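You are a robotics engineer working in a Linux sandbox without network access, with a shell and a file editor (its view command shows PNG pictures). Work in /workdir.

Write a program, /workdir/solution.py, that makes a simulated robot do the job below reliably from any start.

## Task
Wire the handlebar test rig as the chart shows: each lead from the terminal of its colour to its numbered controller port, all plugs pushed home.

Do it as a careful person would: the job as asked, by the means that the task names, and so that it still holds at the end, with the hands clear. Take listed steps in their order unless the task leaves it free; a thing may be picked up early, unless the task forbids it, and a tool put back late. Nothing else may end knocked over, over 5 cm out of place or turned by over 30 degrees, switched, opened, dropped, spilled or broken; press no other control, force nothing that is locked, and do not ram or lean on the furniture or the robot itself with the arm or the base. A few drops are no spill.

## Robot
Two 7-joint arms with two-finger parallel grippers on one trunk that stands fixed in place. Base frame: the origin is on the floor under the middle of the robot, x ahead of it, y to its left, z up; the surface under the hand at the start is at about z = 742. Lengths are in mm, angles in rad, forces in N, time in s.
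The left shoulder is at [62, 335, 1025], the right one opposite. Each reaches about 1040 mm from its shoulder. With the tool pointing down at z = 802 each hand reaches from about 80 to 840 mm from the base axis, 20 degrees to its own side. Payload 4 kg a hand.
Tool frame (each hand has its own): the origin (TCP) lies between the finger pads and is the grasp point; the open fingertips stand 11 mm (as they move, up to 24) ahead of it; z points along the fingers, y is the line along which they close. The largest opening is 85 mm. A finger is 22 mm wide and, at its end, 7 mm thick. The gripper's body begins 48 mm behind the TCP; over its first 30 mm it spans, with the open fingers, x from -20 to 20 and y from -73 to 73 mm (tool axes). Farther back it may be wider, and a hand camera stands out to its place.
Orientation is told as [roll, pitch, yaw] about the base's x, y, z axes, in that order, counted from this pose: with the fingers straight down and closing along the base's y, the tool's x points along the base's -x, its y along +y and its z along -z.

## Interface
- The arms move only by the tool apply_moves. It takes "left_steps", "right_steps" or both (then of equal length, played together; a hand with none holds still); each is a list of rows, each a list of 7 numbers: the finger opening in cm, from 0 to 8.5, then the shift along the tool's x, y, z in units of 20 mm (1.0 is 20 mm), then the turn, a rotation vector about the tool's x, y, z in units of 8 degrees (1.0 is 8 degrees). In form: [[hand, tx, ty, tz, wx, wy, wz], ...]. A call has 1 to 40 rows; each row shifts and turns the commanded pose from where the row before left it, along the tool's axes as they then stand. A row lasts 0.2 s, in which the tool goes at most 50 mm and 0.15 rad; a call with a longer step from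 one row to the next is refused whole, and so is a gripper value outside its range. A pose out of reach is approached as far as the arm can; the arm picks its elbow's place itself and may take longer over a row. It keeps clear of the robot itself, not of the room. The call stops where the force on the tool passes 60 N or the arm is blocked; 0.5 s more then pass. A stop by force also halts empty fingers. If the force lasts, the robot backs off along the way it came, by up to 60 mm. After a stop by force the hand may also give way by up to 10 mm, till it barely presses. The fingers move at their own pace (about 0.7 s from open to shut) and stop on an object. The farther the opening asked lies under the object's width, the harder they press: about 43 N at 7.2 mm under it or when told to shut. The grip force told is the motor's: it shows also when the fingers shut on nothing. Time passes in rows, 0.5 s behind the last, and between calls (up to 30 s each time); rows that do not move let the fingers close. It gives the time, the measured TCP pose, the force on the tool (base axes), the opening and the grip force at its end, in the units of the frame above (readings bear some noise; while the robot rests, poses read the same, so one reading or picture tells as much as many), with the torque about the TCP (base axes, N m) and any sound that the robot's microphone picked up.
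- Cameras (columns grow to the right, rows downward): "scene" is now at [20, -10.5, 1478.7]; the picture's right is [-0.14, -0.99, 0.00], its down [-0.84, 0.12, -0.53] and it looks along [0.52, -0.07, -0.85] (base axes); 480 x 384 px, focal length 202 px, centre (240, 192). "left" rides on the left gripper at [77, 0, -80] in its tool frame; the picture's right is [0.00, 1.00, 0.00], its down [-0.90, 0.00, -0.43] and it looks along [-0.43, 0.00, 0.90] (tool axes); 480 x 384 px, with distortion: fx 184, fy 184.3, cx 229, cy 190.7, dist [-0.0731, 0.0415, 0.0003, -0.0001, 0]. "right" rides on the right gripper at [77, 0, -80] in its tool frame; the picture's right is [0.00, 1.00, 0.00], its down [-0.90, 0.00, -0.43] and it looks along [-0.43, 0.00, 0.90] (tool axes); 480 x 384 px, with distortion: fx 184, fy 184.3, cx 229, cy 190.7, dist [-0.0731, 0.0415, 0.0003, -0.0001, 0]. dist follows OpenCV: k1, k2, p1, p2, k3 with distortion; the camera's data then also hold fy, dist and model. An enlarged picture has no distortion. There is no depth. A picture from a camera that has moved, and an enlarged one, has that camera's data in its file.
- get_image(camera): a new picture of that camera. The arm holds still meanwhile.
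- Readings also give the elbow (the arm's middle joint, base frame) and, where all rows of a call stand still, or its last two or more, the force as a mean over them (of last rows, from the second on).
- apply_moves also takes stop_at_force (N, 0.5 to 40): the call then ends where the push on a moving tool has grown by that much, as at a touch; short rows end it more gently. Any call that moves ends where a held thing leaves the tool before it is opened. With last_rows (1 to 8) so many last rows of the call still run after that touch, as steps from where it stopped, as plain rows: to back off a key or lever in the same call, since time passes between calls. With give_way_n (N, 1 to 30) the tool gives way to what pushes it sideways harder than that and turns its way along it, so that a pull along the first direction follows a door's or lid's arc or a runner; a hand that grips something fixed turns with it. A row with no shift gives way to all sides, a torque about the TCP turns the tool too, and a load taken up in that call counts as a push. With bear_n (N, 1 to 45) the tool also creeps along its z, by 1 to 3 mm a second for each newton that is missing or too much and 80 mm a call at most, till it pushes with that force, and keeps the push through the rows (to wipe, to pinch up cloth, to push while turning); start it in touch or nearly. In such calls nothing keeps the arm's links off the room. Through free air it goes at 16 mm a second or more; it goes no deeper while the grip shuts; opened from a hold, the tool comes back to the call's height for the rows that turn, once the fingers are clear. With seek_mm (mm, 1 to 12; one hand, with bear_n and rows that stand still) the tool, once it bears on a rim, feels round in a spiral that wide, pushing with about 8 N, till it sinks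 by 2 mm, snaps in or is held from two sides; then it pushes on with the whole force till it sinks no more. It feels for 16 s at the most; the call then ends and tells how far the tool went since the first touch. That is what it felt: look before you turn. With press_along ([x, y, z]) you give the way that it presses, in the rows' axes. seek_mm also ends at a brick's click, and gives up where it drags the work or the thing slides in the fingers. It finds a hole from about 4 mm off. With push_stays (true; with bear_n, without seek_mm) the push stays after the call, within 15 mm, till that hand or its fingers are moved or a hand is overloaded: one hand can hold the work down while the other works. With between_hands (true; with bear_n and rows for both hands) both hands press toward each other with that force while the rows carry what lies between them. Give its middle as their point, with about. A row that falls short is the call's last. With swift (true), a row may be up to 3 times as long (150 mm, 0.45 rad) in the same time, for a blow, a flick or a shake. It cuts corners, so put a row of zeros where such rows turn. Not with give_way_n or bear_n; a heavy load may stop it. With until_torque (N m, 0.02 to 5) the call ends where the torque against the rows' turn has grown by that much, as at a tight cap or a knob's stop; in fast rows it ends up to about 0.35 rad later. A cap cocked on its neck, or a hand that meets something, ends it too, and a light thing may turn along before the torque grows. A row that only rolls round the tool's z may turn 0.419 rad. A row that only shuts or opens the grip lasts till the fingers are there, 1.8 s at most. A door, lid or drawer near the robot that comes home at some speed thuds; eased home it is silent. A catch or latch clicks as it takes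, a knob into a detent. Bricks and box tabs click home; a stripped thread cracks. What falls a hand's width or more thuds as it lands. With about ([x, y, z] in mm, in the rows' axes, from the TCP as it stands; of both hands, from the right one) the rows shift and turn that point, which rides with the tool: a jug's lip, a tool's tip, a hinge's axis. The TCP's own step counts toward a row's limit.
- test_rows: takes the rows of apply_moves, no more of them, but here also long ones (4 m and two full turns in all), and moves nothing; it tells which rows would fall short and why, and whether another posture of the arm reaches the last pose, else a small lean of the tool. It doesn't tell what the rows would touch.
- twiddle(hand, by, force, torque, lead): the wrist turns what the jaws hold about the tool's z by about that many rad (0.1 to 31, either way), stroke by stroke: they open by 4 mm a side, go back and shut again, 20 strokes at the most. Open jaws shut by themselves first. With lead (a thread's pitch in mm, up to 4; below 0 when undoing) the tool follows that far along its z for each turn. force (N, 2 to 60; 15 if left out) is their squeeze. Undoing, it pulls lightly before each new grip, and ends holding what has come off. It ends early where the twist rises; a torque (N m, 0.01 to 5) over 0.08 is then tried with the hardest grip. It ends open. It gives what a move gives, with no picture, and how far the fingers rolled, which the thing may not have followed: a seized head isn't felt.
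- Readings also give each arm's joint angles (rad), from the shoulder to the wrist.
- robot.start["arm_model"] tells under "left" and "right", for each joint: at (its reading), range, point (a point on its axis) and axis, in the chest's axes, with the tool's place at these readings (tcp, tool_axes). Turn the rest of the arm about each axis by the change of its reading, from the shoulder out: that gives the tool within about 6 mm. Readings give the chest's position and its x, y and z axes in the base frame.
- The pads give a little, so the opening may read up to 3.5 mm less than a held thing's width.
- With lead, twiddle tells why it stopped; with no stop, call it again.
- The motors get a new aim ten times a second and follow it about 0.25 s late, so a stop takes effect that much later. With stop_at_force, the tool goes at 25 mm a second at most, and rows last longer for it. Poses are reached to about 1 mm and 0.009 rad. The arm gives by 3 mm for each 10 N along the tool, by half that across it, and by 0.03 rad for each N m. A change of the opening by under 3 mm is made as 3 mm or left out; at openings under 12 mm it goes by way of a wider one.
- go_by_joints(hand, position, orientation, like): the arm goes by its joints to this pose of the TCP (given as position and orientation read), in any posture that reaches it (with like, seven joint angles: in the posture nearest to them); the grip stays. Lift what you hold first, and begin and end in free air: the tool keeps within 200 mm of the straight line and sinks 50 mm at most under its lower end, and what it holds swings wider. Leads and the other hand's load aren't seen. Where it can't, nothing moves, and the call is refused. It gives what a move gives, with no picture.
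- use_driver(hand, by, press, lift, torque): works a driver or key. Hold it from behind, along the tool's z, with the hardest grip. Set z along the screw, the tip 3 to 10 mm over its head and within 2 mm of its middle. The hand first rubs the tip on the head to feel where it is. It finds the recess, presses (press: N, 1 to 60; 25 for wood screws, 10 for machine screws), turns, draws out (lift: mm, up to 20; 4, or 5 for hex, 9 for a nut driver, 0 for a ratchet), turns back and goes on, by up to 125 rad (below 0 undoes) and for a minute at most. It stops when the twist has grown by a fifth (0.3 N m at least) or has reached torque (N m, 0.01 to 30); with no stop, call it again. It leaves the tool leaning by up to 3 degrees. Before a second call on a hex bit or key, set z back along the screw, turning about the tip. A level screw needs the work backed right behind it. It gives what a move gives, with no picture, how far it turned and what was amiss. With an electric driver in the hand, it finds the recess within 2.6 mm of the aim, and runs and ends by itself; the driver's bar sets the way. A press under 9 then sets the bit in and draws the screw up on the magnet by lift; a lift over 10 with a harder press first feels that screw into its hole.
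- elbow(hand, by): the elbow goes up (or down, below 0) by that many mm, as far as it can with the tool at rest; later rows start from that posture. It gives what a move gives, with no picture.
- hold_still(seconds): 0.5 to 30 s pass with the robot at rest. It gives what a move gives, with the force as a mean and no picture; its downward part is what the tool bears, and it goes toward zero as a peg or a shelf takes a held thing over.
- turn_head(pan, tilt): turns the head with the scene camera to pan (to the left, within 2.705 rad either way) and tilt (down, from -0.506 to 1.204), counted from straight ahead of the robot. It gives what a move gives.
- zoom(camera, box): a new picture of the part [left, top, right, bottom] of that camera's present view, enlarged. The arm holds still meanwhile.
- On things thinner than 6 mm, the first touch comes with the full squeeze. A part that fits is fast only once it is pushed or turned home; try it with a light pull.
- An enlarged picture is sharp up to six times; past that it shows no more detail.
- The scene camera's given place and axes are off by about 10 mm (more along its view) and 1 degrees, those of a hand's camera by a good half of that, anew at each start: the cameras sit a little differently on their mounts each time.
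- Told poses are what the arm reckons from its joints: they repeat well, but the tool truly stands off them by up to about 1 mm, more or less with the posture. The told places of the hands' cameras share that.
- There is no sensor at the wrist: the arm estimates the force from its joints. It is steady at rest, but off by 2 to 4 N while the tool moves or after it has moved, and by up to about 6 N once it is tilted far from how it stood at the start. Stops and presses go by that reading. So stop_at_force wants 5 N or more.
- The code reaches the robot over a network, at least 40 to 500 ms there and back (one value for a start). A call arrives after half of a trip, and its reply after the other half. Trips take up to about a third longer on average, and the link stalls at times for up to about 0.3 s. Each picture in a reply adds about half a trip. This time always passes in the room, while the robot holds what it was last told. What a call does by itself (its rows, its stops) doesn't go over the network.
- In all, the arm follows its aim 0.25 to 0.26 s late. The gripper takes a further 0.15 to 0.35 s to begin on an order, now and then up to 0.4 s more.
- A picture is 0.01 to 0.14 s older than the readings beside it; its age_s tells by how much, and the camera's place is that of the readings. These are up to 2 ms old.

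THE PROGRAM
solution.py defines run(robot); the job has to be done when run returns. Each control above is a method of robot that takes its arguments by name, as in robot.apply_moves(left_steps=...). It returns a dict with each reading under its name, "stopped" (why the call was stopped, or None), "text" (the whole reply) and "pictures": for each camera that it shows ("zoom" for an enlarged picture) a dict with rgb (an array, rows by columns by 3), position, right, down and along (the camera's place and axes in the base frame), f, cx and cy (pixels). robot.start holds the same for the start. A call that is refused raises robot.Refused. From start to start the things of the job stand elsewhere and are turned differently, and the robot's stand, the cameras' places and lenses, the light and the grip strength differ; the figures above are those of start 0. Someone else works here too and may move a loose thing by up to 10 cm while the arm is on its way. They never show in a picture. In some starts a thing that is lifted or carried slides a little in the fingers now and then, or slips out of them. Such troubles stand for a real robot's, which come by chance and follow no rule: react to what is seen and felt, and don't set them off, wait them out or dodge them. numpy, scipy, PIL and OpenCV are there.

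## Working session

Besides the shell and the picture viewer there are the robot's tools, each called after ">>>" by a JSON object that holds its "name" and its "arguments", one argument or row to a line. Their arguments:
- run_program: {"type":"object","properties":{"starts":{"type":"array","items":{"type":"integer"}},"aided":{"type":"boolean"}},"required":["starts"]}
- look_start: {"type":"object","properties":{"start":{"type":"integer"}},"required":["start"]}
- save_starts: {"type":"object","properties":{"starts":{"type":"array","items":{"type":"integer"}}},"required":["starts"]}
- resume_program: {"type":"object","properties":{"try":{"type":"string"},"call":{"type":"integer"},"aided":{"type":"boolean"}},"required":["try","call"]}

Start 0 reads:
clock: 0.0
left_position: [453.5, 80.6, 1096.2]
left_orientation: [0.0, 0.0, 0.004]
left_wrist_force: [0.0, 0.0, 0.0]
left_ft_torque: [0.0, 0.0, 0.0]
left_opening: 85.2
left_grip_force: 0.1
left_joint angles: [0.354, 0.391, -0.333, 1.23, 0.124, 1.539, 2.471]
left_elbow: [211.1, 280.0, 1413.6]
right_position: [475.5, -408.9, 1074.9]
right_orientation: [-0.002, -0.002, 0.0]
right_wrist_force: [0.0, 0.0, 0.0]
right_ft_torque: [0.0, 0.0, 0.0]
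right_opening: 85.2
right_grip_force: 0.1
right_joint angles: [0.51, 0.361, 1.018, 1.475, -0.307, 1.471, -2.634]
right_elbow: [199.0, -262.1, 1416.1]
chest position: [-0.1, -0.1, 1024.8]
chest axes: [[1.0, 0.0, 0.0], [0.0, 1.0, 0.0], [0.0, 0.0, 1.0]]
head pan, tilt: [-0.136, 1.016]
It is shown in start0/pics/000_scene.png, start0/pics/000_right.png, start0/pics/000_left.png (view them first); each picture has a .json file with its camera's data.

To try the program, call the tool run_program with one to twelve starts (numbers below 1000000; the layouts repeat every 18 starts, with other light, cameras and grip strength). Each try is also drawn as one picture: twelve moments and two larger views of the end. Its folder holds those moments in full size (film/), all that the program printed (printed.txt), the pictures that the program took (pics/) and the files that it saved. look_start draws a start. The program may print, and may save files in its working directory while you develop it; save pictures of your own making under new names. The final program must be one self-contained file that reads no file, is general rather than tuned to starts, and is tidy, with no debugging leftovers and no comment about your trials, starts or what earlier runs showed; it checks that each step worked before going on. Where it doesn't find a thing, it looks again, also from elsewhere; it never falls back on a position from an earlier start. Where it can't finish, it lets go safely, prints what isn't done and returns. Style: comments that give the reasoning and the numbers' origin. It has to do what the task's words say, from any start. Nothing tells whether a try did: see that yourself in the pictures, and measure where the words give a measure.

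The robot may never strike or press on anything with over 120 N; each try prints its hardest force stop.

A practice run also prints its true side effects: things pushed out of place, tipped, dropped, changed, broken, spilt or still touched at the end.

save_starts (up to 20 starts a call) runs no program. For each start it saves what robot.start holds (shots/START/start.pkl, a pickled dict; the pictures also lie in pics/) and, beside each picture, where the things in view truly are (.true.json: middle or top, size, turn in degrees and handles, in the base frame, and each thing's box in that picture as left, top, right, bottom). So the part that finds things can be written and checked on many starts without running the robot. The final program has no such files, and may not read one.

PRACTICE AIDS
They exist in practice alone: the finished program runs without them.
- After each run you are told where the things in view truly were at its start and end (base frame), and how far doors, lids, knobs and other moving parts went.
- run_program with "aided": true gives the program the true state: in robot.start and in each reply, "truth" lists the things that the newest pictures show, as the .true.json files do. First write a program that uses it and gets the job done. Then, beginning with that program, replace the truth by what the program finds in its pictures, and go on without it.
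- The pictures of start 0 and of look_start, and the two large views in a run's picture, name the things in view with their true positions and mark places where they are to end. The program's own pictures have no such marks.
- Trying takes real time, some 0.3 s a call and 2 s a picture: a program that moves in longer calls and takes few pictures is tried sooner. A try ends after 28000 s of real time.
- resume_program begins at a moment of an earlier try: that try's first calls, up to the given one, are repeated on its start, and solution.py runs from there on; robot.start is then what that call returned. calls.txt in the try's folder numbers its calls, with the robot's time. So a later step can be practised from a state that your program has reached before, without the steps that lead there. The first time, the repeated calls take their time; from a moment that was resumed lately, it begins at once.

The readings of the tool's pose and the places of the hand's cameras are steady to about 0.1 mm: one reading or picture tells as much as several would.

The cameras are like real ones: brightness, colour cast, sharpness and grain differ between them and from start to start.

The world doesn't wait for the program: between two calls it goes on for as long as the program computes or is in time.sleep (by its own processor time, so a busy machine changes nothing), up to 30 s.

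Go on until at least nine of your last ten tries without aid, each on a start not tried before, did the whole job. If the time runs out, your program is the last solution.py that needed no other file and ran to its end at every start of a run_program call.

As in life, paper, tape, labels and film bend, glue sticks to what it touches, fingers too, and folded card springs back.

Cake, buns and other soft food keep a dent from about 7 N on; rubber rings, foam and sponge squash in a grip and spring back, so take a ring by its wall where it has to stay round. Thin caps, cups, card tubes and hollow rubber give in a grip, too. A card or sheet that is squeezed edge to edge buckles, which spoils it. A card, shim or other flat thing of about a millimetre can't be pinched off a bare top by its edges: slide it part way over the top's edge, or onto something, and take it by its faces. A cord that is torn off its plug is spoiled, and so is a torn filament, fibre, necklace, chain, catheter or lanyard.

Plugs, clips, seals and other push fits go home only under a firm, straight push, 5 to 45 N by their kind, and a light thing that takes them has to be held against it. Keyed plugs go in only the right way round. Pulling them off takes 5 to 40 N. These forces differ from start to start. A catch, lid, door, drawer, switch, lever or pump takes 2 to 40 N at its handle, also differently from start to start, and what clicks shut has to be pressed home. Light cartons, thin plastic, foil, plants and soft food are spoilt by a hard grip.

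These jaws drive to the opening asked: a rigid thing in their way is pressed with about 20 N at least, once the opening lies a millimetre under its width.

```bash
cd /workdir; ls -laR . | head -50; cat start0/pics/*.json; nproc; free -g; python3 -V
```

```text
.:
total 16
drwxr-xr-x  4 agent agent 4096 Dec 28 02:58 .
drwxr-xr-x 22 root  root  4096 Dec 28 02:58 ..
drwxr-xr-x  2 agent agent 4096 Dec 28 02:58 pics
drwxr-xr-x  3 agent agent 4096 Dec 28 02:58 start0

./pics:
total 8
drwxr-xr-x 2 agent agent 4096 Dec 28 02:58 .
drwxr-xr-x 4 agent agent 4096 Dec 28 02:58 ..

./start0:
total 12
drwxr-xr-x 3 agent agent 4096 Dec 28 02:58 .
drwxr-xr-x 4 agent agent 4096 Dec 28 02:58 ..
drwxr-xr-x 2 agent agent 4096 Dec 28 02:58 pics

./start0/pics:
total 836
drwxr-xr-x 2 agent agent   4096 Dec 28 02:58 .
drwxr-xr-x 3 agent agent   4096 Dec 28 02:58 ..
-rw-r--r-- 1 agent agent    272 Jan  1  1970 000_left.json
-rw-r--r-- 1 agent agent 289114 Jan  1  1970 000_left.png
-rw-r--r-- 1 agent agent    271 Jan  1  1970 000_right.json
-rw-r--r-- 1 agent agent 261852 Jan  1  1970 000_right.png
-rw-r--r-- 1 agent agent    196 Jan  1  1970 000_scene.json
-rw-r--r-- 1 agent agent 280540 Jan  1  1970 000_scene.png
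{"position": [376.9, 80.3, 1175.8], "right": [-0.0025, 1.0, -0.0003], "down": [0.9029, 0.0025, 0.4298], "along": [0.4298, 0.0008, -0.9029], "f": 184.0, "cx": 229.0, "cy": 190.7, "fy": 184.3, "dist": [-0.0731, 0.0415, 0.0003, -0.0001, 0], "model": "radial", "age_s": 0.019}{"position": [398.3, -409.0, 1154.7], "right": [-0.0, 1.0, -0.0006], "down": [0.9016, 0.0003, 0.4327], "along": [0.4327, -0.0006, -0.9016], "f": 184.0, "cx": 229.0, "cy": 190.7, "fy": 184.3, "dist": [-0.0731, 0.0415, 0.0003, -0.0001, 0], "model": "radial", "age_s": 0.04}{"position": [20.0, -10.5, 1478.7], "right": [-0.1362, -0.9907, 0.0], "down": [-0.8416, 0.1157, -0.5276], "along": [0.5227, -0.0719, -0.8495], "f": 201.9, "cx": 240.0, "cy": 192.0, "age_s": 0.023}2
               total        used        free      shared  buff/cache   available
Mem:               3           0           3           0           0           3
Swap:              0           0           0
Python 3.13.15
```

View /workdir/start0/pics/000_scene.png

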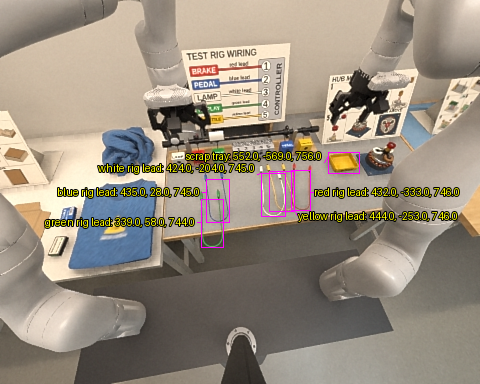

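View /workdir/start0/pics/000_right.png

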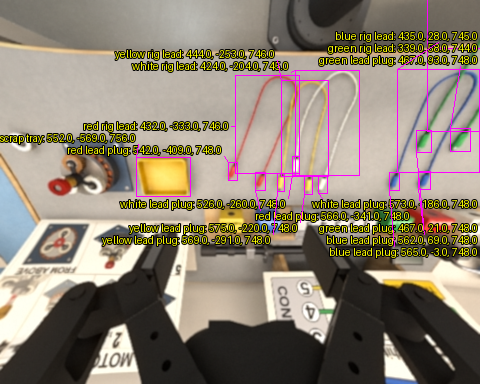

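View /workdir/start0/pics/000_left.png

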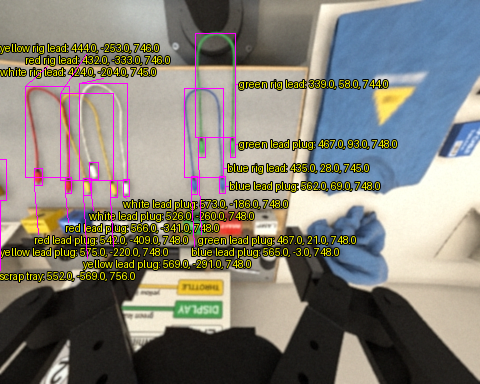

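>>> {"name": "save_starts", "arguments": {
  "starts": [0,1,2,3,4,5,6,7,8,9,10,11,12,13,14,15,16,17]
}}

```text
shots/0: start.pkl, pics/000_scene.true.json, pics/000_right.true.json, pics/000_left.true.json
shots/1: start.pkl, pics/000_scene.true.json, pics/000_right.true.json, pics/000_left.true.json
shots/2: start.pkl, pics/000_scene.true.json, pics/000_right.true.json, pics/000_left.true.json
shots/3: start.pkl, pics/000_scene.true.json, pics/000_right.true.json, pics/000_left.true.json
shots/4: start.pkl, pics/000_scene.true.json, pics/000_right.true.json, pics/000_left.true.json
shots/5: start.pkl, pics/000_scene.true.json, pics/000_right.true.json, pics/000_left.true.json
shots/6: start.pkl, pics/000_scene.true.json, pics/000_right.true.json, pics/000_left.true.json
shots/7: start.pkl, pics/000_scene.true.json, pics/000_right.true.json, pics/000_left.true.json
shots/8: start.pkl, pics/000_scene.true.json, pics/000_right.true.json, pics/000_left.true.json
shots/9: start.pkl, pics/000_scene.true.json, pics/000_right.true.json, pics/000_left.true.json
shots/10: start.pkl, pics/000_scene.true.json, pics/000_right.true.json, pics/000_left.true.json
shots/11: start.pkl, pics/000_scene.true.json, pics/000_right.true.json, pics/000_left.true.json
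shots/12: start.pkl, pics/000_scene.true.json, pics/000_right.true.json, pics/000_left.true.json
shots/13: start.pkl, pics/000_scene.true.json, pics/000_right.true.json, pics/000_left.true.json
shots/14: start.pkl, pics/000_scene.true.json, pics/000_right.true.json, pics/000_left.true.json
shots/15: start.pkl, pics/000_scene.true.json, pics/000_right.true.json, pics/000_left.true.json
shots/16: start.pkl, pics/000_scene.true.json, pics/000_right.true.json, pics/000_left.true.json
shots/17: start.pkl, pics/000_scene.true.json, pics/000_right.true.json, pics/000_left.true.json
```

>>> {"name": "look_start", "arguments": {
  "start": 1
}}

```text
clock: 0.0
left_position: [468.5, 275.7, 1078.6]
left_orientation: [0.0, 0.0, 0.002]
left_wrist_force: [0.0, 0.0, 0.0]
left_ft_torque: [0.0, 0.0, 0.0]
left_opening: 85.0
left_grip_force: 0.1
left_joint angles: [-0.618, 0.463, -1.176, 1.447, 0.426, 1.511, 2.595]
left_elbow: [203.1, 442.9, 1404.0]
right_position: [517.4, -166.2, 1016.3]
right_orientation: [0.0, 0.0, 0.0]
right_wrist_force: [0.0, 0.0, 0.0]
right_ft_torque: [0.0, 0.0, 0.0]
right_opening: 85.0
right_grip_force: 0.1
right_joint angles: [-0.094, 0.55, -0.742, 1.36, 0.368, 1.372, 2.496]
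right_elbow: [274.9, -357.2, 1385.9]
chest position: [-0.0, 0.0, 1024.9]
chest axes: [[1.0, 0.0004, 0.0], [-0.0004, 1.0, 0.0], [0.0, 0.0, 1.0]]
head pan, tilt: [0.201, 0.981]
pictures: runs/002_start1/pics/000_scene.png, runs/002_start1/pics/000_right.png, runs/002_start1/pics/000_left.png
```

```bash
cd /workdir; ls shots/0 shots/0/pics; cat shots/0/pics/000_scene.true.json; echo; cat shots/0/pics/000_left.true.json; python3 -c "
import pickle
d=pickle.load(open('shots/0/start.pkl','rb'))
for k,v in d.items():
    if k=='pictures':
        for c,p in v.items(): print(c,{a:(b.shape if hasattr(b,'shape') else b) for a,b in p.items()})
    else: print(k,':',v)
"; pip list 2>/dev/null
```

```text
shots/0:
pics
start.pkl

shots/0/pics:
000_left.json
000_left.png
000_left.true.json
000_right.json
000_right.png
000_right.true.json
000_scene.json
000_scene.png
000_scene.true.json
{"time_s": 0.0, "things": [{"name": "white rig lead", "centre": [424.0, -204.0, 745.0], "corners": [[342.0, -217.0, 748.0], [504.0, -261.0, 748.0], [551.0, -182.0, 748.0], [353.0, -163.0, 745.0]], "top_z": 748.0, "box": [261, 173, 285, 216]}, {"name": "white lead plug", "centre": [573.0, -186.0, 748.0], "size": [12.0, 12.0, 48.0], "yaw": -100.0, "tilt": 90, "foot_top_z": [742.0, 754.0]}, {"name": "white lead plug", "centre": [526.0, -260.0, 748.0], "size": [12.0, 12.0, 48.0], "yaw": -88.0, "tilt": 90, "foot_top_z": [742.0, 754.0]}, {"name": "red rig lead", "centre": [432.0, -333.0, 746.0], "corners": [[348.0, -334.0, 746.0], [521.0, -401.0, 748.0], [545.0, -334.0, 748.0], [363.0, -284.0, 749.0]], "top_z": 749.0, "box": [291, 170, 310, 210]}, {"name": "red lead plug", "centre": [566.0, -341.0, 748.0], "size": [12.0, 12.0, 48.0], "yaw": -109.0, "tilt": 90, "foot_top_z": [742.0, 754.0]}, {"name": "red lead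 plug", "centre": [542.0, -409.0, 748.0], "size": [12.0, 12.0, 48.0], "yaw": -111.0, "tilt": 90, "foot_top_z": [742.0, 754.0]}, {"name": "green rig lead", "centre": [339.0, 58.0, 744.0], "corners": [[260.0, 87.0, 739.0], [257.0, 35.0, 738.0], [445.0, 21.0, 748.0], [445.0, 93.0, 748.0]], "top_z": 748.0, "box": [201, 199, 223, 247]}, {"name": "green lead plug", "centre": [467.0, 93.0, 748.0], "size": [12.0, 12.0, 48.0], "yaw": -91.0, "tilt": 90, "foot_top_z": [742.0, 754.0]}, {"name": "green lead plug", "centre": [467.0, 21.0, 748.0], "size": [12.0, 12.0, 48.0], "yaw": -91.0, "tilt": 90, "foot_top_z": [742.0, 754.0]}, {"name": "blue rig lead", "centre": [435.0, 28.0, 745.0], "corners": [[352.0, 49.0, 744.0], [357.0, -3.0, 744.0], [543.0, -4.0, 748.0], [540.0, 68.0, 748.0]], "top_z": 748.0, "box": [206, 179, 229, 222]}, {"name": "blue lead plug", "centre": [562.0, 69.0, 748.0], "size": [12.0, 12.0, 48.0], "yaw": -88.0, "tilt": 90, "foot_top_z": [742.0, 754.0]}, {"name": "blue lead plug", "centre": [565.0, -3.0, 748.0], "size": [12.0, 12.0, 48.0], "yaw": -88.0, "tilt": 90, "foot_top_z": [742.0, 754.0]}, {"name": "yellow rig lead", "centre": [444.0, -253.0, 746.0], "corners": [[364.0, -225.0, 744.0], [363.0, -277.0, 744.0], [547.0, -289.0, 748.0], [554.0, -221.0, 748.0]], "top_z": 749.0, "box": [269, 171, 294, 211]}, {"name": "yellow lead plug", "centre": [575.0, -220.0, 748.0], "size": [12.0, 12.0, 48.0], "yaw": -89.0, "tilt": 90, "foot_top_z": [742.0, 754.0]}, {"name": "yellow lead plug", "centre": [569.0, -291.0, 748.0], "size": [12.0, 12.0, 48.0], "yaw": -93.0, "tilt": 90, "foot_top_z": [742.0, 754.0]}, {"name": "scrap tray", "centre": [552.0, -569.0, 756.0], "size": [110.0, 90.0, 28.0], "yaw": -90.0, "tilt": 0, "foot_top_z": [742.0, 770.0], "box": [328, 152, 359, 173]}]}
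{"time_s": 0.0, "things": [{"name": "white rig lead", "centre": [424.0, -204.0, 745.0], "corners": [[342.0, -217.0, 748.0], [504.0, -261.0, 748.0], [551.0, -182.0, 748.0], [353.0, -163.0, 745.0]], "top_z": 748.0, "box": [79, 83, 127, 180]}, {"name": "white lead plug", "centre": [573.0, -186.0, 748.0], "size": [12.0, 12.0, 48.0], "yaw": -100.0, "tilt": 90, "foot_top_z": [742.0, 754.0], "box": [123, 179, 129, 196]}, {"name": "white lead plug", "centre": [526.0, -260.0, 748.0], "size": [12.0, 12.0, 48.0], "yaw": -88.0, "tilt": 90, "foot_top_z": [742.0, 754.0], "box": [89, 162, 98, 179]}, {"name": "red rig lead", "centre": [432.0, -333.0, 746.0], "corners": [[348.0, -334.0, 746.0], [521.0, -401.0, 748.0], [545.0, -334.0, 748.0], [363.0, -284.0, 749.0]], "top_z": 749.0, "box": [25, 86, 69, 177]}, {"name": "red lead plug", "centre": [566.0, -341.0, 748.0], "size": [12.0, 12.0, 48.0], "yaw": -109.0, "tilt": 90, "foot_top_z": [742.0, 754.0], "box": [65, 177, 71, 193]}, {"name": "red lead plug", "centre": [542.0, -409.0, 748.0], "size": [12.0, 12.0, 48.0], "yaw": -111.0, "tilt": 90, "foot_top_z": [742.0, 754.0], "box": [34, 168, 42, 185]}, {"name": "green rig lead", "centre": [339.0, 58.0, 744.0], "corners": [[260.0, 87.0, 739.0], [257.0, 35.0, 738.0], [445.0, 21.0, 748.0], [445.0, 93.0, 748.0]], "top_z": 748.0, "box": [195, 33, 235, 137]}, {"name": "green lead plug", "centre": [467.0, 93.0, 748.0], "size": [12.0, 12.0, 48.0], "yaw": -91.0, "tilt": 90, "foot_top_z": [742.0, 754.0], "box": [230, 137, 235, 157]}, {"name": "green lead plug", "centre": [467.0, 21.0, 748.0], "size": [12.0, 12.0, 48.0], "yaw": -91.0, "tilt": 90, "foot_top_z": [742.0, 754.0], "box": [198, 137, 205, 157]}, {"name": "blue rig lead", "centre": [435.0, 28.0, 745.0], "corners": [[352.0, 49.0, 744.0], [357.0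, -3.0, 744.0], [543.0, -4.0, 748.0], [540.0, 68.0, 748.0]], "top_z": 748.0, "box": [184, 88, 223, 177]}, {"name": "blue lead plug", "centre": [562.0, 69.0, 748.0], "size": [12.0, 12.0, 48.0], "yaw": -88.0, "tilt": 90, "foot_top_z": [742.0, 754.0], "box": [219, 176, 225, 193]}, {"name": "blue lead plug", "centre": [565.0, -3.0, 748.0], "size": [12.0, 12.0, 48.0], "yaw": -88.0, "tilt": 90, "foot_top_z": [742.0, 754.0], "box": [191, 176, 197, 194]}, {"name": "yellow rig lead", "centre": [444.0, -253.0, 746.0], "corners": [[364.0, -225.0, 744.0], [363.0, -277.0, 744.0], [547.0, -289.0, 748.0], [554.0, -221.0, 748.0]], "top_z": 749.0, "box": [60, 93, 113, 180]}, {"name": "yellow lead plug", "centre": [575.0, -220.0, 748.0], "size": [12.0, 12.0, 48.0], "yaw": -89.0, "tilt": 90, "foot_top_z": [742.0, 754.0], "box": [110, 180, 117, 197]}, {"name": "yellow lead plug", "centre": [569.0, -291.0, 748.0], "size": [12.0, 12.0, 48.0], "yaw": -93.0, "tilt": 90, "foot_top_z": [742.0, 754.0], "box": [83, 178, 91, 195]}, {"name": "scrap tray", "centre": [552.0, -569.0, 756.0], "size": [110.0, 90.0, 28.0], "yaw": -90.0, "tilt": 0, "foot_top_z": [742.0, 770.0], "box": [-107, 159, 6, 200]}]}stopped : None
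text : clock: 0.0
left_position: [453.5, 80.6, 1096.2]
left_orientation: [0.0, 0.0, 0.004]
left_wrist_force: [0.0, 0.0, 0.0]
left_ft_torque: [0.0, 0.0, 0.0]
left_opening: 85.2
left_grip_force: 0.1
left_joint angles: [0.354, 0.391, -0.333, 1.23, 0.124, 1.539, 2.471]
left_elbow: [211.1, 280.0, 1413.6]
right_position: [475.5, -408.9, 1074.9]
right_orientation: [-0.002, -0.002, 0.0]
right_wrist_force: [0.0, 0.0, 0.0]
right_ft_torque: [0.0, 0.0, 0.0]
right_opening: 85.2
right_grip_force: 0.1
right_joint angles: [0.51, 0.361, 1.018, 1.475, -0.307, 1.471, -2.634]
right_elbow: [199.0, -262.1, 1416.1]
chest position: [-0.1, -0.1, 1024.8]
chest axes: [[1.0, 0.0, 0.0], [0.0, 1.0, 0.0], [0.0, 0.0, 1.0]]
head pan, tilt: [-0.136, 1.016]
clock : 0.0
left_position : [453.5, 80.6, 1096.2]
left_orientation : [0.0, 0.0, 0.004]
left_wrist_force : [0.0, 0.0, 0.0]
left_ft_torque : [0.0, 0.0, 0.0]
left_opening : 85.2
left_grip_force : 0.1
left_joint angles : [0.354, 0.391, -0.333, 1.23, 0.124, 1.539, 2.471]
left_elbow : [211.1, 280.0, 1413.6]
right_position : [475.5, -408.9, 1074.9]
right_orientation : [-0.002, -0.002, 0.0]
right_wrist_force : [0.0, 0.0, 0.0]
right_ft_torque : [0.0, 0.0, 0.0]
right_opening : 85.2
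right_grip_force : 0.1
right_joint angles : [0.51, 0.361, 1.018, 1.475, -0.307, 1.471, -2.634]
right_elbow : [199.0, -262.1, 1416.1]
chest position : [-0.1, -0.1, 1024.8]
chest axes : [[1.0, 0.0, 0.0], [0.0, 1.0, 0.0], [0.0, 0.0, 1.0]]
head pan, tilt : [-0.136, 1.016]
scene {'position': (3,), 'right': (3,), 'down': (3,), 'along': (3,), 'f': 201.9, 'cx': 240.0, 'cy': 192.0, 'age_s': 0.023, 'rgb': (384, 480, 3)}
right {'position': (3,), 'right': (3,), 'down': (3,), 'along': (3,), 'f': 184.0, 'cx': 229.0, 'cy': 190.7, 'fy': 184.3, 'dist': (5,), 'model': 'radial', 'age_s': 0.04, 'rgb': (384, 480, 3)}
left {'position': (3,), 'right': (3,), 'down': (3,), 'along': (3,), 'f': 184.0, 'cx': 229.0, 'cy': 190.7, 'fy': 184.3, 'dist': (5,), 'model': 'radial', 'age_s': 0.019, 'rgb': (384, 480, 3)}
arm_model : {'left': {'at': [0.35378, 0.39165, -0.33301, 1.22958, 0.12409, 1.54008, 2.47156], 'range': [[-3.05433, 3.05433], [-2.19911, 2.19911], [-3.05433, 3.05433], [0.03491, 2.53073], [-3.05433, 3.05433], [-2.04204, 2.04204], [-3.05433, 3.05433]], 'point': [[60.0, 330.0, -128.4], [61.9, 335.0, 0.0], [139.4, 313.2, 194.4], [210.8, 280.4, 389.7], [370.6, 146.5, 384.1], [453.7, 80.9, 380.8], [453.5, 80.6, 213.4]], 'axis': [[0.0, 0.0, -1.0], [0.3465, 0.9381, 0.0], [0.3581, -0.1323, 0.9243], [0.6108, 0.7819, -0.1248], [0.7853, -0.6184, -0.0307], [0.6186, 0.7857, -0.0011], [-0.0007, -0.0008, -1.0]], 'slides': [False, False, False, False, False, False, False], 'tcp': [453.4, 80.5, 71.3], 'tool_axes': [[-1.0, -0.0029, 0.0007], [-0.0029, 1.0, -0.0008], [-0.0007, -0.0008, -1.0]]}, 'right': {'at': [0.50981, 0.36181, 1.01788, 1.47515, -0.30735, 1.47219, -2.63318], 'range': [[-3.05433, 3.05433], [-2.19911, 2.19911], [-3.05433, 3.05433], [0.03491, 2.53073], [-3.05433, 3.05433], [-2.04204, 2.04204], [-3.05433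, 3.05433]], 'point': [[60.0, -330.0, -128.4], [62.6, -334.7, 0.0], [130.7, -303.9, 196.8], [198.5, -262.2, 391.6], [382.6, -357.7, 369.7], [474.8, -408.9, 359.6], [475.3, -408.9, 192.1]], 'axis': [[0.0, 0.0, 1.0], [-0.488, 0.8728, 0.0], [-0.3089, -0.1727, -0.9353], [0.4384, 0.8468, -0.3012], [-0.8696, 0.4843, 0.0958], [0.4866, 0.8736, 0.0], [-0.0024, 0.0013, 1.0]], 'slides': [False, False, False, False, False, False, False], 'tcp': [475.6, -409.1, 50.1], 'tool_axes': [[-1.0, -0.0003, -0.0024], [-0.0003, 1.0, -0.0013], [0.0024, -0.0013, -1.0]]}}
```

View /workdir/runs/002_start1/pics/000_scene.png

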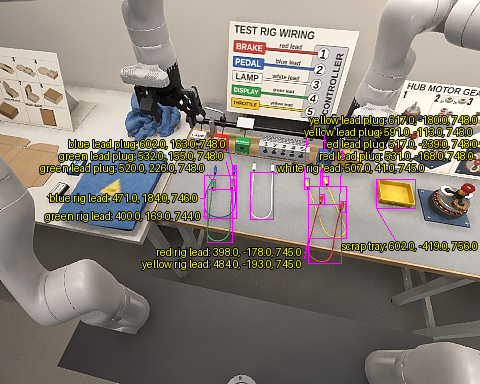

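```bash
cd /workdir; mkdir -p v; python3 -c "
import pickle,cv2,numpy as np
ims=[]
for s in range(18):
    d=pickle.load(open(f'shots/{s}/start.pkl','rb'))
    im=d['pictures']['scene']['rgb'][:,:,::-1].copy()
    cv2.putText(im,str(s),(5,370),0,1,(0,0,255),2)
    ims.append(im)
    print(s,d['left_position'],d['right_position'],d['head pan, tilt'],d['pictures']['scene']['position'],d['pictures']['scene']['f'],d['pictures']['left']['f'],d['pictures']['left']['cx'],d['pictures']['left']['dist'],d['chest position'])
for k in range(2):
    cv2.imwrite(f'v/all{k}.png',np.vstack([np.hstack(ims[k*9+r*3:k*9+r*3+3]) for r in range(3)]))
"; python3 -c "import scipy,cv2,numpy;print(scipy.__version__,cv2.__version__,numpy.__version__)"; python3 -c "import torch" ; python3 -c "import matplotlib"; python3 -c "import sklearn"; python3 -c "import skimage"
```

```text
0 [453.5, 80.6, 1096.2] [475.5, -408.9, 1074.9] [-0.136, 1.016] [  20.   -10.5 1478.7] 201.9 184.0 229.0 [-0.0731  0.0415  0.0003 -0.0001  0.    ] [-0.1, -0.1, 1024.8]
1 [468.5, 275.7, 1078.6] [517.4, -166.2, 1016.3] [0.201, 0.981] [  21.6   15.9 1481.4] 244.9 184.0 229.0 [-0.0731  0.0415  0.0003 -0.0001  0.    ] [-0.0, 0.0, 1024.9]
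2 [504.7, 201.0, 1040.2] [503.2, -205.4, 1036.3] [-0.073, 1.012] [  20.6   -5.6 1478.9] 196.5 184.0 229.0 [-0.0731  0.0415  0.0003 -0.0001  0.    ] [0.1, 0.0, 1024.8]
3 [375.4, 18.6, 1052.8] [468.0, -417.3, 1079.4] [-0.199, 1.0] [  20.3  -15.4 1479.9] 216.6 184.0 229.0 [-0.0731  0.0415  0.0003 -0.0001  0.    ] [-0.1, -0.0, 1024.7]
4 [442.7, 124.3, 1081.3] [402.5, -223.5, 1115.9] [-0.038, 1.009] [  21.1   -3.  1479.2] 217.6 184.0 229.0 [-0.0731  0.0415  0.0003 -0.0001  0.    ] [-0.0, -0.1, 1024.9]
5 [442.4, 124.7, 1096.7] [491.3, -232.0, 1042.1] [-0.01, 0.967] [ 2.4200e+01 -8.0000e-01  1.4825e+03] 188.3 184.0 229.0 [-0.0731  0.0415  0.0003 -0.0001  0.    ] [-0.1, 0.1, 1024.7]
6 [449.9, 305.5, 1057.5] [432.7, -155.1, 1074.7] [0.068, 0.925] [  27.     5.7 1485.9] 231.7 184.0 229.0 [-0.0731  0.0415  0.0003 -0.0001  0.    ] [0.0, -0.2, 1024.8]
7 [444.6, 115.9, 1092.6] [499.8, -213.8, 1053.0] [-0.061, 1.087] [  14.9   -4.3 1473.4] 248.2 184.0 229.0 [-0.0731  0.0415  0.0003 -0.0001  0.    ] [0.1, 0.1, 1024.9]
8 [440.7, 132.0, 1045.0] [394.4, -236.4, 1102.7] [0.045, 1.009] [  21.     3.5 1479.2] 204.6 184.0 229.0 [-0.0731  0.0415  0.0003 -0.0001  0.    ] [0.1, 0.1, 1024.8]
9 [423.5, 178.1, 1082.5] [431.2, -161.3, 1060.9] [-0.079, 0.963] [  24.3   -6.3 1482.7] 236.4 184.0 229.0 [-0.0731  0.0415  0.0003 -0.0001  0.    ] [-0.1, 0.0, 1024.8]
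10 [444.0, 118.7, 1122.2] [416.5, -194.9, 1111.0] [0.063, 1.014] [  20.6    4.9 1478.8] 211.1 184.0 229.0 [-0.0731  0.0415  0.0003 -0.0001  0.    ] [-0.0, -0.1, 1024.7]
11 [507.0, 195.9, 1024.7] [507.9, -193.2, 1053.3] [0.042, 1.012] [  20.8    3.2 1478.9] 220.5 184.0 229.0 [-0.0731  0.0415  0.0003 -0.0001  0.    ] [-0.1, -0.2, 1024.6]
12 [444.8, 117.2, 1047.9] [516.4, -434.6, 1015.4] [-0.161, 0.96] [  23.7  -12.9 1483. ] 192.7 184.0 229.0 [-0.0731  0.0415  0.0003 -0.0001  0.    ] [-0.2, -0.0, 1024.9]
13 [503.9, 203.0, 1025.7] [471.2, -272.3, 1033.7] [-0.15, 1.114] [  12.   -10.4 1471.5] 191.5 184.0 229.0 [-0.0731  0.0415  0.0003 -0.0001  0.    ] [-0.2, 0.0, 1024.8]
14 [438.9, 136.3, 1055.3] [463.2, -284.3, 1084.3] [-0.183, 0.89] [  28.1  -15.6 1488.8] 246.1 184.0 229.0 [-0.0731  0.0415  0.0003 -0.0001  0.    ] [-0.0, -0.0, 1024.9]
15 [431.6, 157.4, 1096.8] [486.1, -243.5, 1046.4] [-0.077, 0.895] [  29.    -6.5 1488.4] 184.0 184.0 229.0 [-0.0731  0.0415  0.0003 -0.0001  0.    ] [-0.1, 0.0, 1024.7]
16 [483.1, 249.4, 1072.3] [432.7, -157.2, 1057.5] [-0.017, 0.942] [  25.9   -1.5 1484.5] 244.3 184.0 229.0 [-0.0731  0.0415  0.0003 -0.0001  0.    ] [-0.1, 0.1, 1025.0]
17 [472.8, 266.9, 1013.9] [435.5, -148.2, 1056.9] [-0.014, 0.995] [ 2.2300e+01 -1.0000e+00  1.4804e+03] 214.6 184.0 229.0 [-0.0731  0.0415  0.0003 -0.0001  0.    ] [0.0, -0.1, 1024.9]
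1.16.1 4.12.0 2.3.5Traceback (most recent call last):
  File "<string>", line 1, in <module>
    import torch
ModuleNotFoundError: No module named 'torch'
Traceback (most recent call last):
  File "<string>", line 1, in <module>
    import matplotlib
ModuleNotFoundError: No module named 'matplotlib'
Traceback (most recent call last):
  File "<string>", line 1, in <module>
    import sklearn
ModuleNotFoundError: No module named 'sklearn'
Traceback (most recent call last):
  File "<string>", line 1, in <module>
    import skimage
ModuleNotFoundError: No module named 'skimage'
```

View /workdir/v/all0.png

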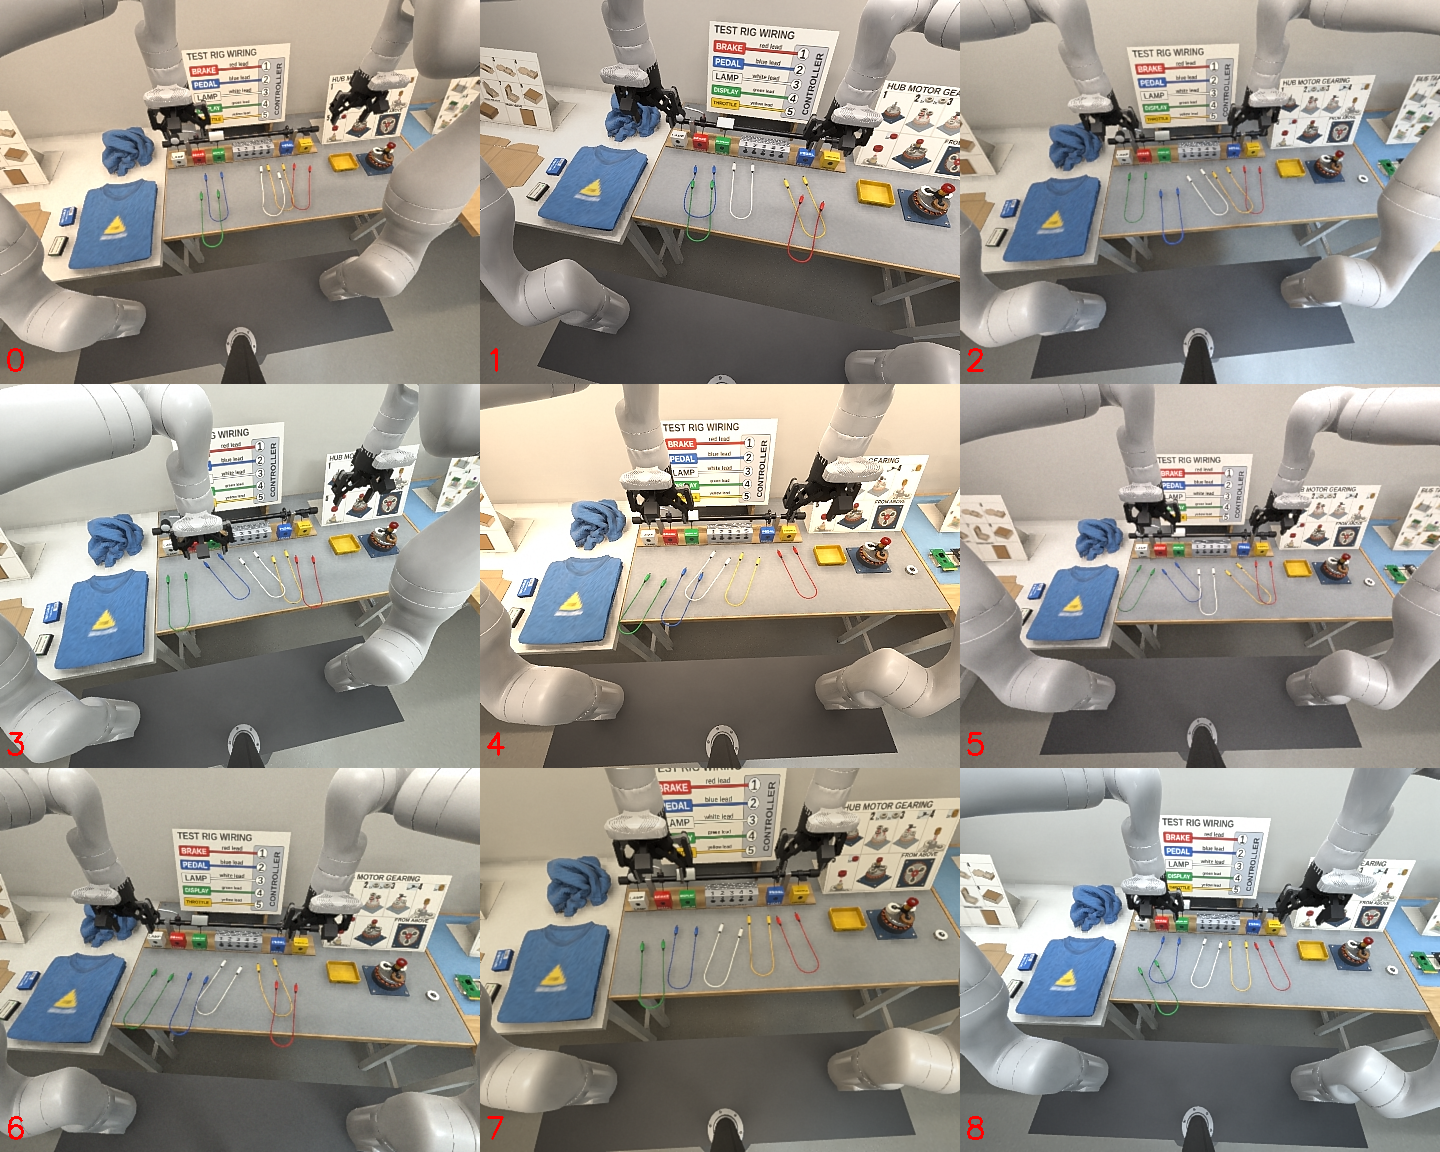

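View /workdir/v/all1.png

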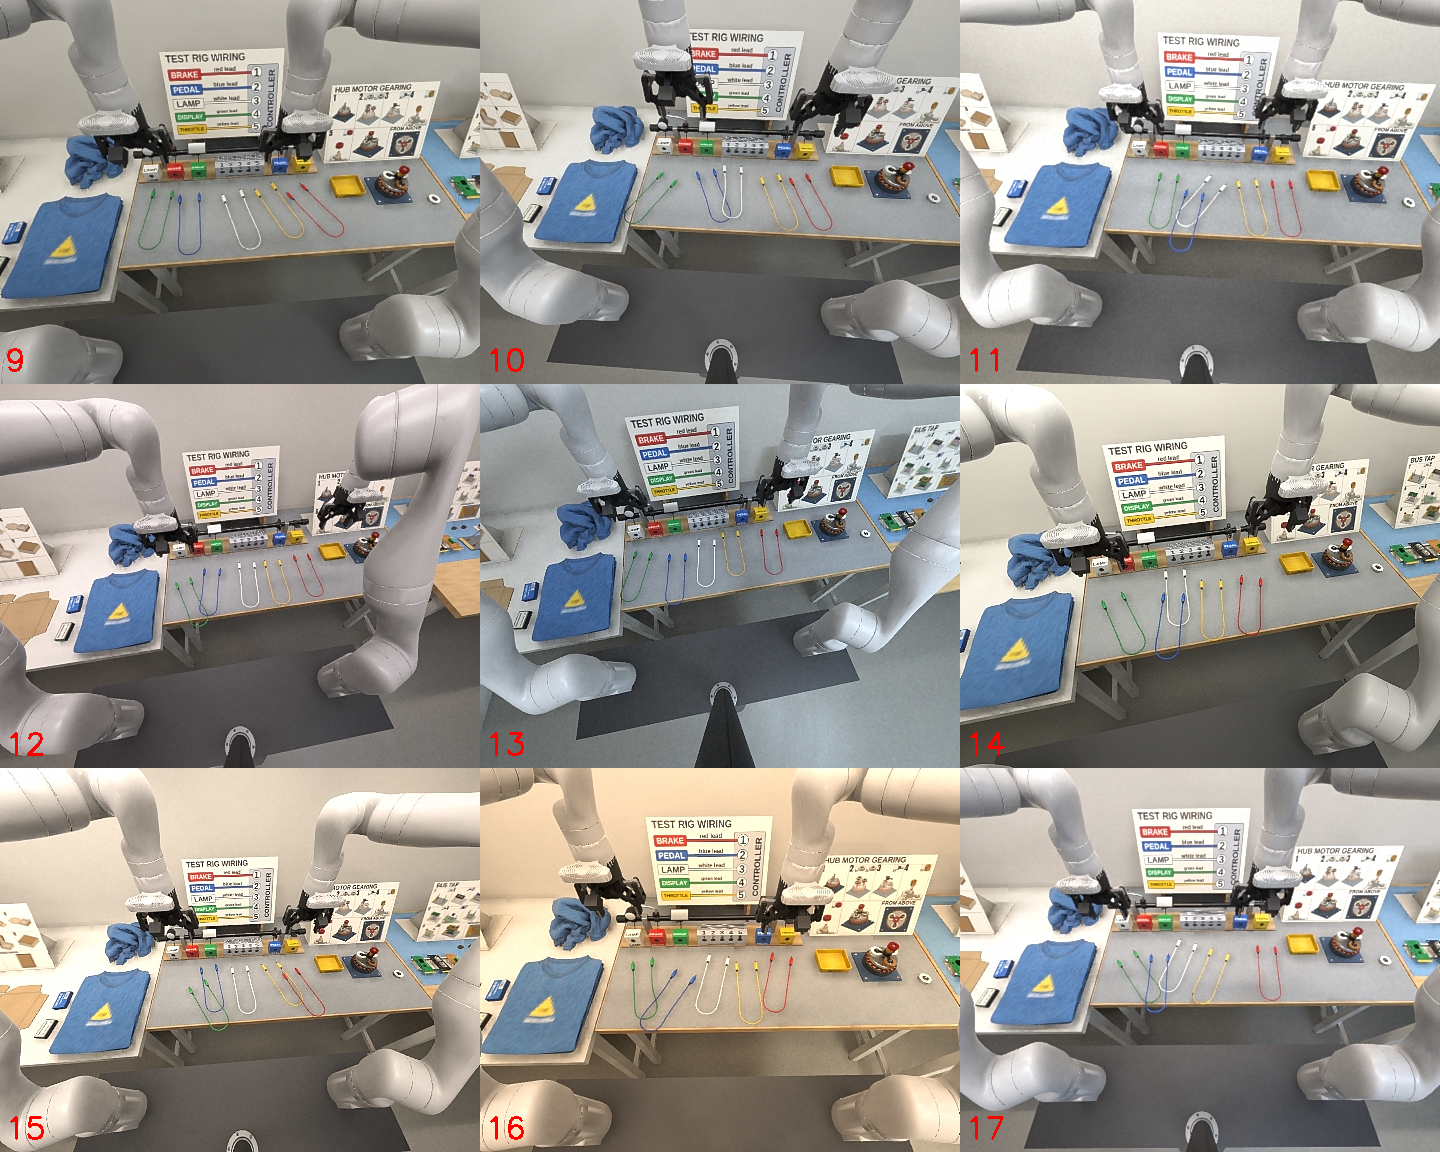

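```bash
cd /workdir; mkdir -p dev; cat > dev/base.py <<'EOF'
import numpy as np, cv2, pickle, json
from scipy.spatial.transform import Rotation as Rot

R_DOWN = np.diag([-1.0, 1.0, -1.0])
def rpy2R(o): return Rot.from_euler('xyz', o).as_matrix() @ R_DOWN
def R2rpy(R): return Rot.from_matrix(R @ R_DOWN).as_euler('xyz')
def ypr(yaw=0, pitch=0, roll=0): return rpy2R(np.radians([roll, pitch, yaw]))

class Rig:
    def __init__(s, robot):
        s.r = robot; s.last = robot.start
        s.open = {h: robot.start[h+'_opening']/10 for h in ('left','right')}
        s.n=0
    def pose(s, h):
        return np.array(s.last[h+'_position'], float), rpy2R(s.last[h+'_orientation'])
    def rows(s, h, p1, R1, step=40., turn=0.12, n=None, op=None):
        p0, R0 = s.pose(h)
        if R1 is None: R1 = R0
        p1=np.array(p1,float)
        rv = Rot.from_matrix(R0.T @ R1).as_rotvec()
        if n is None: n = int(max(1, np.ceil(np.linalg.norm(p1-p0)/step), np.ceil(np.linalg.norm(rv)/turn)))
        out=[]; R=R0
        if op is not None: s.open[h]=op
        o=float(np.clip(s.open[h],0,8.5))
        for i in range(n):
            d = R.T @ (p1-p0)/n
            out.append([o, *(d/20), *(rv/n/np.radians(8))])
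            R = R @ Rot.from_rotvec(rv/n).as_matrix()
        return [[float(x) for x in r] for r in out]
    def call(s, name, **k):
        r = getattr(s.r, name)(**k)
        if 'left_position' in r: s.last = r
        return r
    def go(s, h, p, R=None, step=40., turn=0.12, op=None, **k):
        rows = s.rows(h, p, R, step, turn, op=op)
        while rows:
            r = s.call('apply_moves', **{h+'_steps': rows[:40]}, **k); rows = rows[40:]
            if r['stopped']: break
        print('go', h, np.round(p,1), '->', r[h+'_position'], r[h+'_orientation'], 'F', r[h+'_wrist_force'], 'op', r[h+'_opening'], r['stopped'], r['clock'], list(r['pictures']))
        return r
    def save(s, name, pic):
        d = {k:v for k,v in pic.items()}
        d['state']={k:v for k,v in s.last.items() if k not in ('pictures','text','arm_model')}
        pickle.dump(d, open(name+'.pkl','wb'))
        cv2.imwrite(name+'.png', pic['rgb'][:,:,::-1])
    def img(s, cam, name):
        r = s.call('get_image', camera=cam); p = r['pictures'][cam]; s.save(name, p); return p
    def zoom(s, cam, box, name):
        r = s.call('zoom', camera=cam, box=[int(b) for b in box]); p = r['pictures']['zoom']; s.save(name, p)
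        print(name, {k:(v.shape if k=='rgb' else v) for k,v in p.items()})
        return p
EOF
cat > dev/e1.py <<'EOF'
def run(robot):
    g = Rig(robot)
    r=g.go('left', [450, 350, 1050], ypr())
    print(r['text'])
    g.go('right', [450, -450, 1050], ypr())
    g.img('scene','s0')
    g.zoom('scene',[160,40,330,176],'s1')
    g.zoom('scene',[160,120,240,184],'s2')
    g.zoom('scene',[215,115,295,179],'s3')
    g.zoom('scene',[255,115,335,179],'s4')
    g.go('right', [560, -130, 900], ypr(0,-20))
    g.img('right','r0')
    g.zoom('right',[120,100,360,292],'r1')
    g.go('right', [600, -130, 820], ypr(0,-35))
    g.img('right','r2')
    g.zoom('right',[120,100,360,292],'r3')
    g.go('right', [560, -220, 830], ypr(0,0))
    g.img('right','r4')
    g.zoom('right',[150,130,310,258],'r5')
EOF
cat dev/base.py dev/e1.py > solution.py
```

```text
(no output)
```

>>> {"name": "run_program", "arguments": {
  "starts": [0],
  "aided": true
}}

```text
start 0: the program ran to its end; ended at 11 s after 16 calls; force stops 0; side effects: none; picture: runs/003_start0/film.png
truly, at the start (base frame, mm): white rig lead middle [424.0, -204.0, 745.0]; white lead plug middle [573.0, -186.0, 748.0], turned -100.0 degrees; white lead plug middle [526.0, -260.0, 748.0], turned -88.0 degrees; red rig lead middle [432.0, -333.0, 746.0]; red lead plug middle [566.0, -341.0, 748.0], turned -109.0 degrees; red lead plug middle [542.0, -409.0, 748.0], turned -111.0 degrees; green rig lead middle [339.0, 58.0, 744.0]; green lead plug middle [467.0, 93.0, 748.0], turned -91.0 degrees; green lead plug middle [467.0, 21.0, 748.0], turned -91.0 degrees; blue rig lead middle [435.0, 28.0, 745.0]; blue lead plug middle [562.0, 69.0, 748.0], turned -88.0 degrees; blue lead plug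 middle [565.0, -3.0, 748.0], turned -88.0 degrees; yellow rig lead middle [444.0, -253.0, 746.0]; yellow lead plug middle [575.0, -220.0, 748.0], turned -89.0 degrees; yellow lead plug middle [569.0, -291.0, 748.0], turned -93.0 degrees; scrap tray middle [552.0, -569.0, 756.0], turned -90.0 degrees
truly, at the end (base frame, mm): white rig lead middle [424.0, -204.0, 745.0]; white lead plug middle [573.0, -186.0, 748.0], turned -100.0 degrees; white lead plug middle [526.0, -260.0, 748.0], turned -88.0 degrees; red rig lead middle [432.0, -333.0, 746.0]; red lead plug middle [566.0, -341.0, 748.0], turned -109.0 degrees; red lead plug middle [542.0, -409.0, 748.0], turned -111.0 degrees; green rig lead middle [339.0, 58.0, 744.0]; green lead plug middle [467.0, 93.0, 748.0], turned -91.0 degrees; green lead plug middle [467.0, 21.0, 748.0], turned -91.0 degrees; blue rig lead middle [435.0, 28.0, 745.0]; blue lead plug middle [562.0, 69.0, 748.0], turned -88.0 degrees; blue lead plug middle [565.0, -3.0, 748.0], turned -88.0 degrees; yellow rig lead middle [444.0, -253.0, 746.0]; yellow lead plug middle [575.0, -220.0, 748.0], turned -89.0 degrees; yellow lead plug middle [569.0, -291.0, 748.0], turned -93.0 degrees; folded blue t-shirt middle [407.0, 414.0, 769.0], turned -89.0 degrees
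199.0, -262.1, 1416.1]
left joints allow a turn about the tool's z of: [0.0, -6.283]
chest position: [-0.1, -0.1, 1024.8]
chest axes: [[1.0, 0.0, 0.0], [0.0, 1.0, 0.0], [0.0, 0.0, 1.0]]
head pan, tilt: [-0.136, 1.016]
go right [ 450 -450 1050] -> [449.2, -449.9, 1050.0] [0.0, -0.004, 0.0] F [-0.3, -0.6, 0.0] op 85.2 None 3.1 []
s1 {'position': array([  20. ,  -10.5, 1478.7]), 'right': array([-0.1362, -0.9907,  0.    ]), 'down': array([-0.8416,  0.1157, -0.5276]), 'along': array([ 0.5226, -0.0719, -0.8495]), 'f': 570.1, 'cx': 225.9, 'cy': 429.2, 'age_s': 0.023, 'rgb': (384, 480, 3)}
s2 {'position': array([  19.9,  -10.5, 1478.7]), 'right': array([-0.1362, -0.9907,  0.    ]), 'down': array([-0.8416,  0.1157, -0.5276]), 'along': array([ 0.5227, -0.0719, -0.8495]), 'f': 1211.5, 'cx': 480.0, 'cy': 432.0, 'age_s': 0.013, 'rgb': (384, 480, 3)}
s3 {'position': array([  20.1,  -10.5, 1478.7]), 'right': array([-0.1362, -0.9907,  0.    ]), 'down': array([-0.8416,  0.1157, -0.5275]), 'along': array([ 0.5226, -0.0719, -0.8495]), 'f': 1211.5, 'cx': 150.0, 'cy': 462.0, 'age_s': 0.026, 'rgb': (384, 480, 3)}
s4 {'position': array([  19.9,  -10.5, 1478.7]), 'right': array([-0.1362, -0.9907,  0.    ]), 'down': array([-0.8416,  0.1157, -0.5276]), 'along': array([ 0.5227, -0.0719, -0.8495]), 'f': 1211.5, 'cx': -90.0, 'cy': 462.0, 'age_s': 0.039, 'rgb': (384, 480, 3)}
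go right [ 560 -130  900] -> [559.8, -129.5, 899.8] [-0.002, -0.349, 0.002] F [-0.2, -1.4, -0.8] op 85.2 None 6.2 []
r1 {'position': array([ 460.1, -129.8,  948.7]), 'right': array([-1.7e-03,  1.0e+00, -6.0e-04]), 'down': array([0.7011, 0.0016, 0.7131]), 'along': array([ 0.7131,  0.0009, -0.7011]), 'f': 356.5, 'cx': 217.7, 'cy': 181.4, 'age_s': 0.017, 'rgb': (384, 480, 3)}
go right [ 600 -130  820] -> [600.2, -130.3, 819.9] [0.004, -0.607, -0.001] F [-0.3, 0.9, 0.8] op 85.2 None 8.3 []
r3 {'position': array([ 491.2, -130.5,  841.8]), 'right': array([-4.0e-04,  1.0e+00,  3.6e-03]), 'down': array([ 0.4959, -0.0029,  0.8684]), 'along': array([ 0.8684,  0.0021, -0.4959]), 'f': 356.5, 'cx': 217.7, 'cy': 181.4, 'age_s': 0.036, 'rgb': (384, 480, 3)}
go right [ 560 -220  830] -> [558.9, -219.1, 830.4] [0.0, 0.004, 0.0] F [0.4, 1.4, -1.3] op 85.2 None 10.7 []
r5 {'position': array([ 482.3, -219.7,  911. ]), 'right': array([2.4e-03, 1.0e+00, 5.0e-04]), 'down': array([ 0.904 , -0.0023,  0.4275]), 'along': array([ 4.275e-01, -5.000e-04, -9.040e-01]), 'f': 541.1, 'cx': 236.8, 'cy': 182.1, 'age_s': 0.021, 'rgb': (384, 480, 3)}
```

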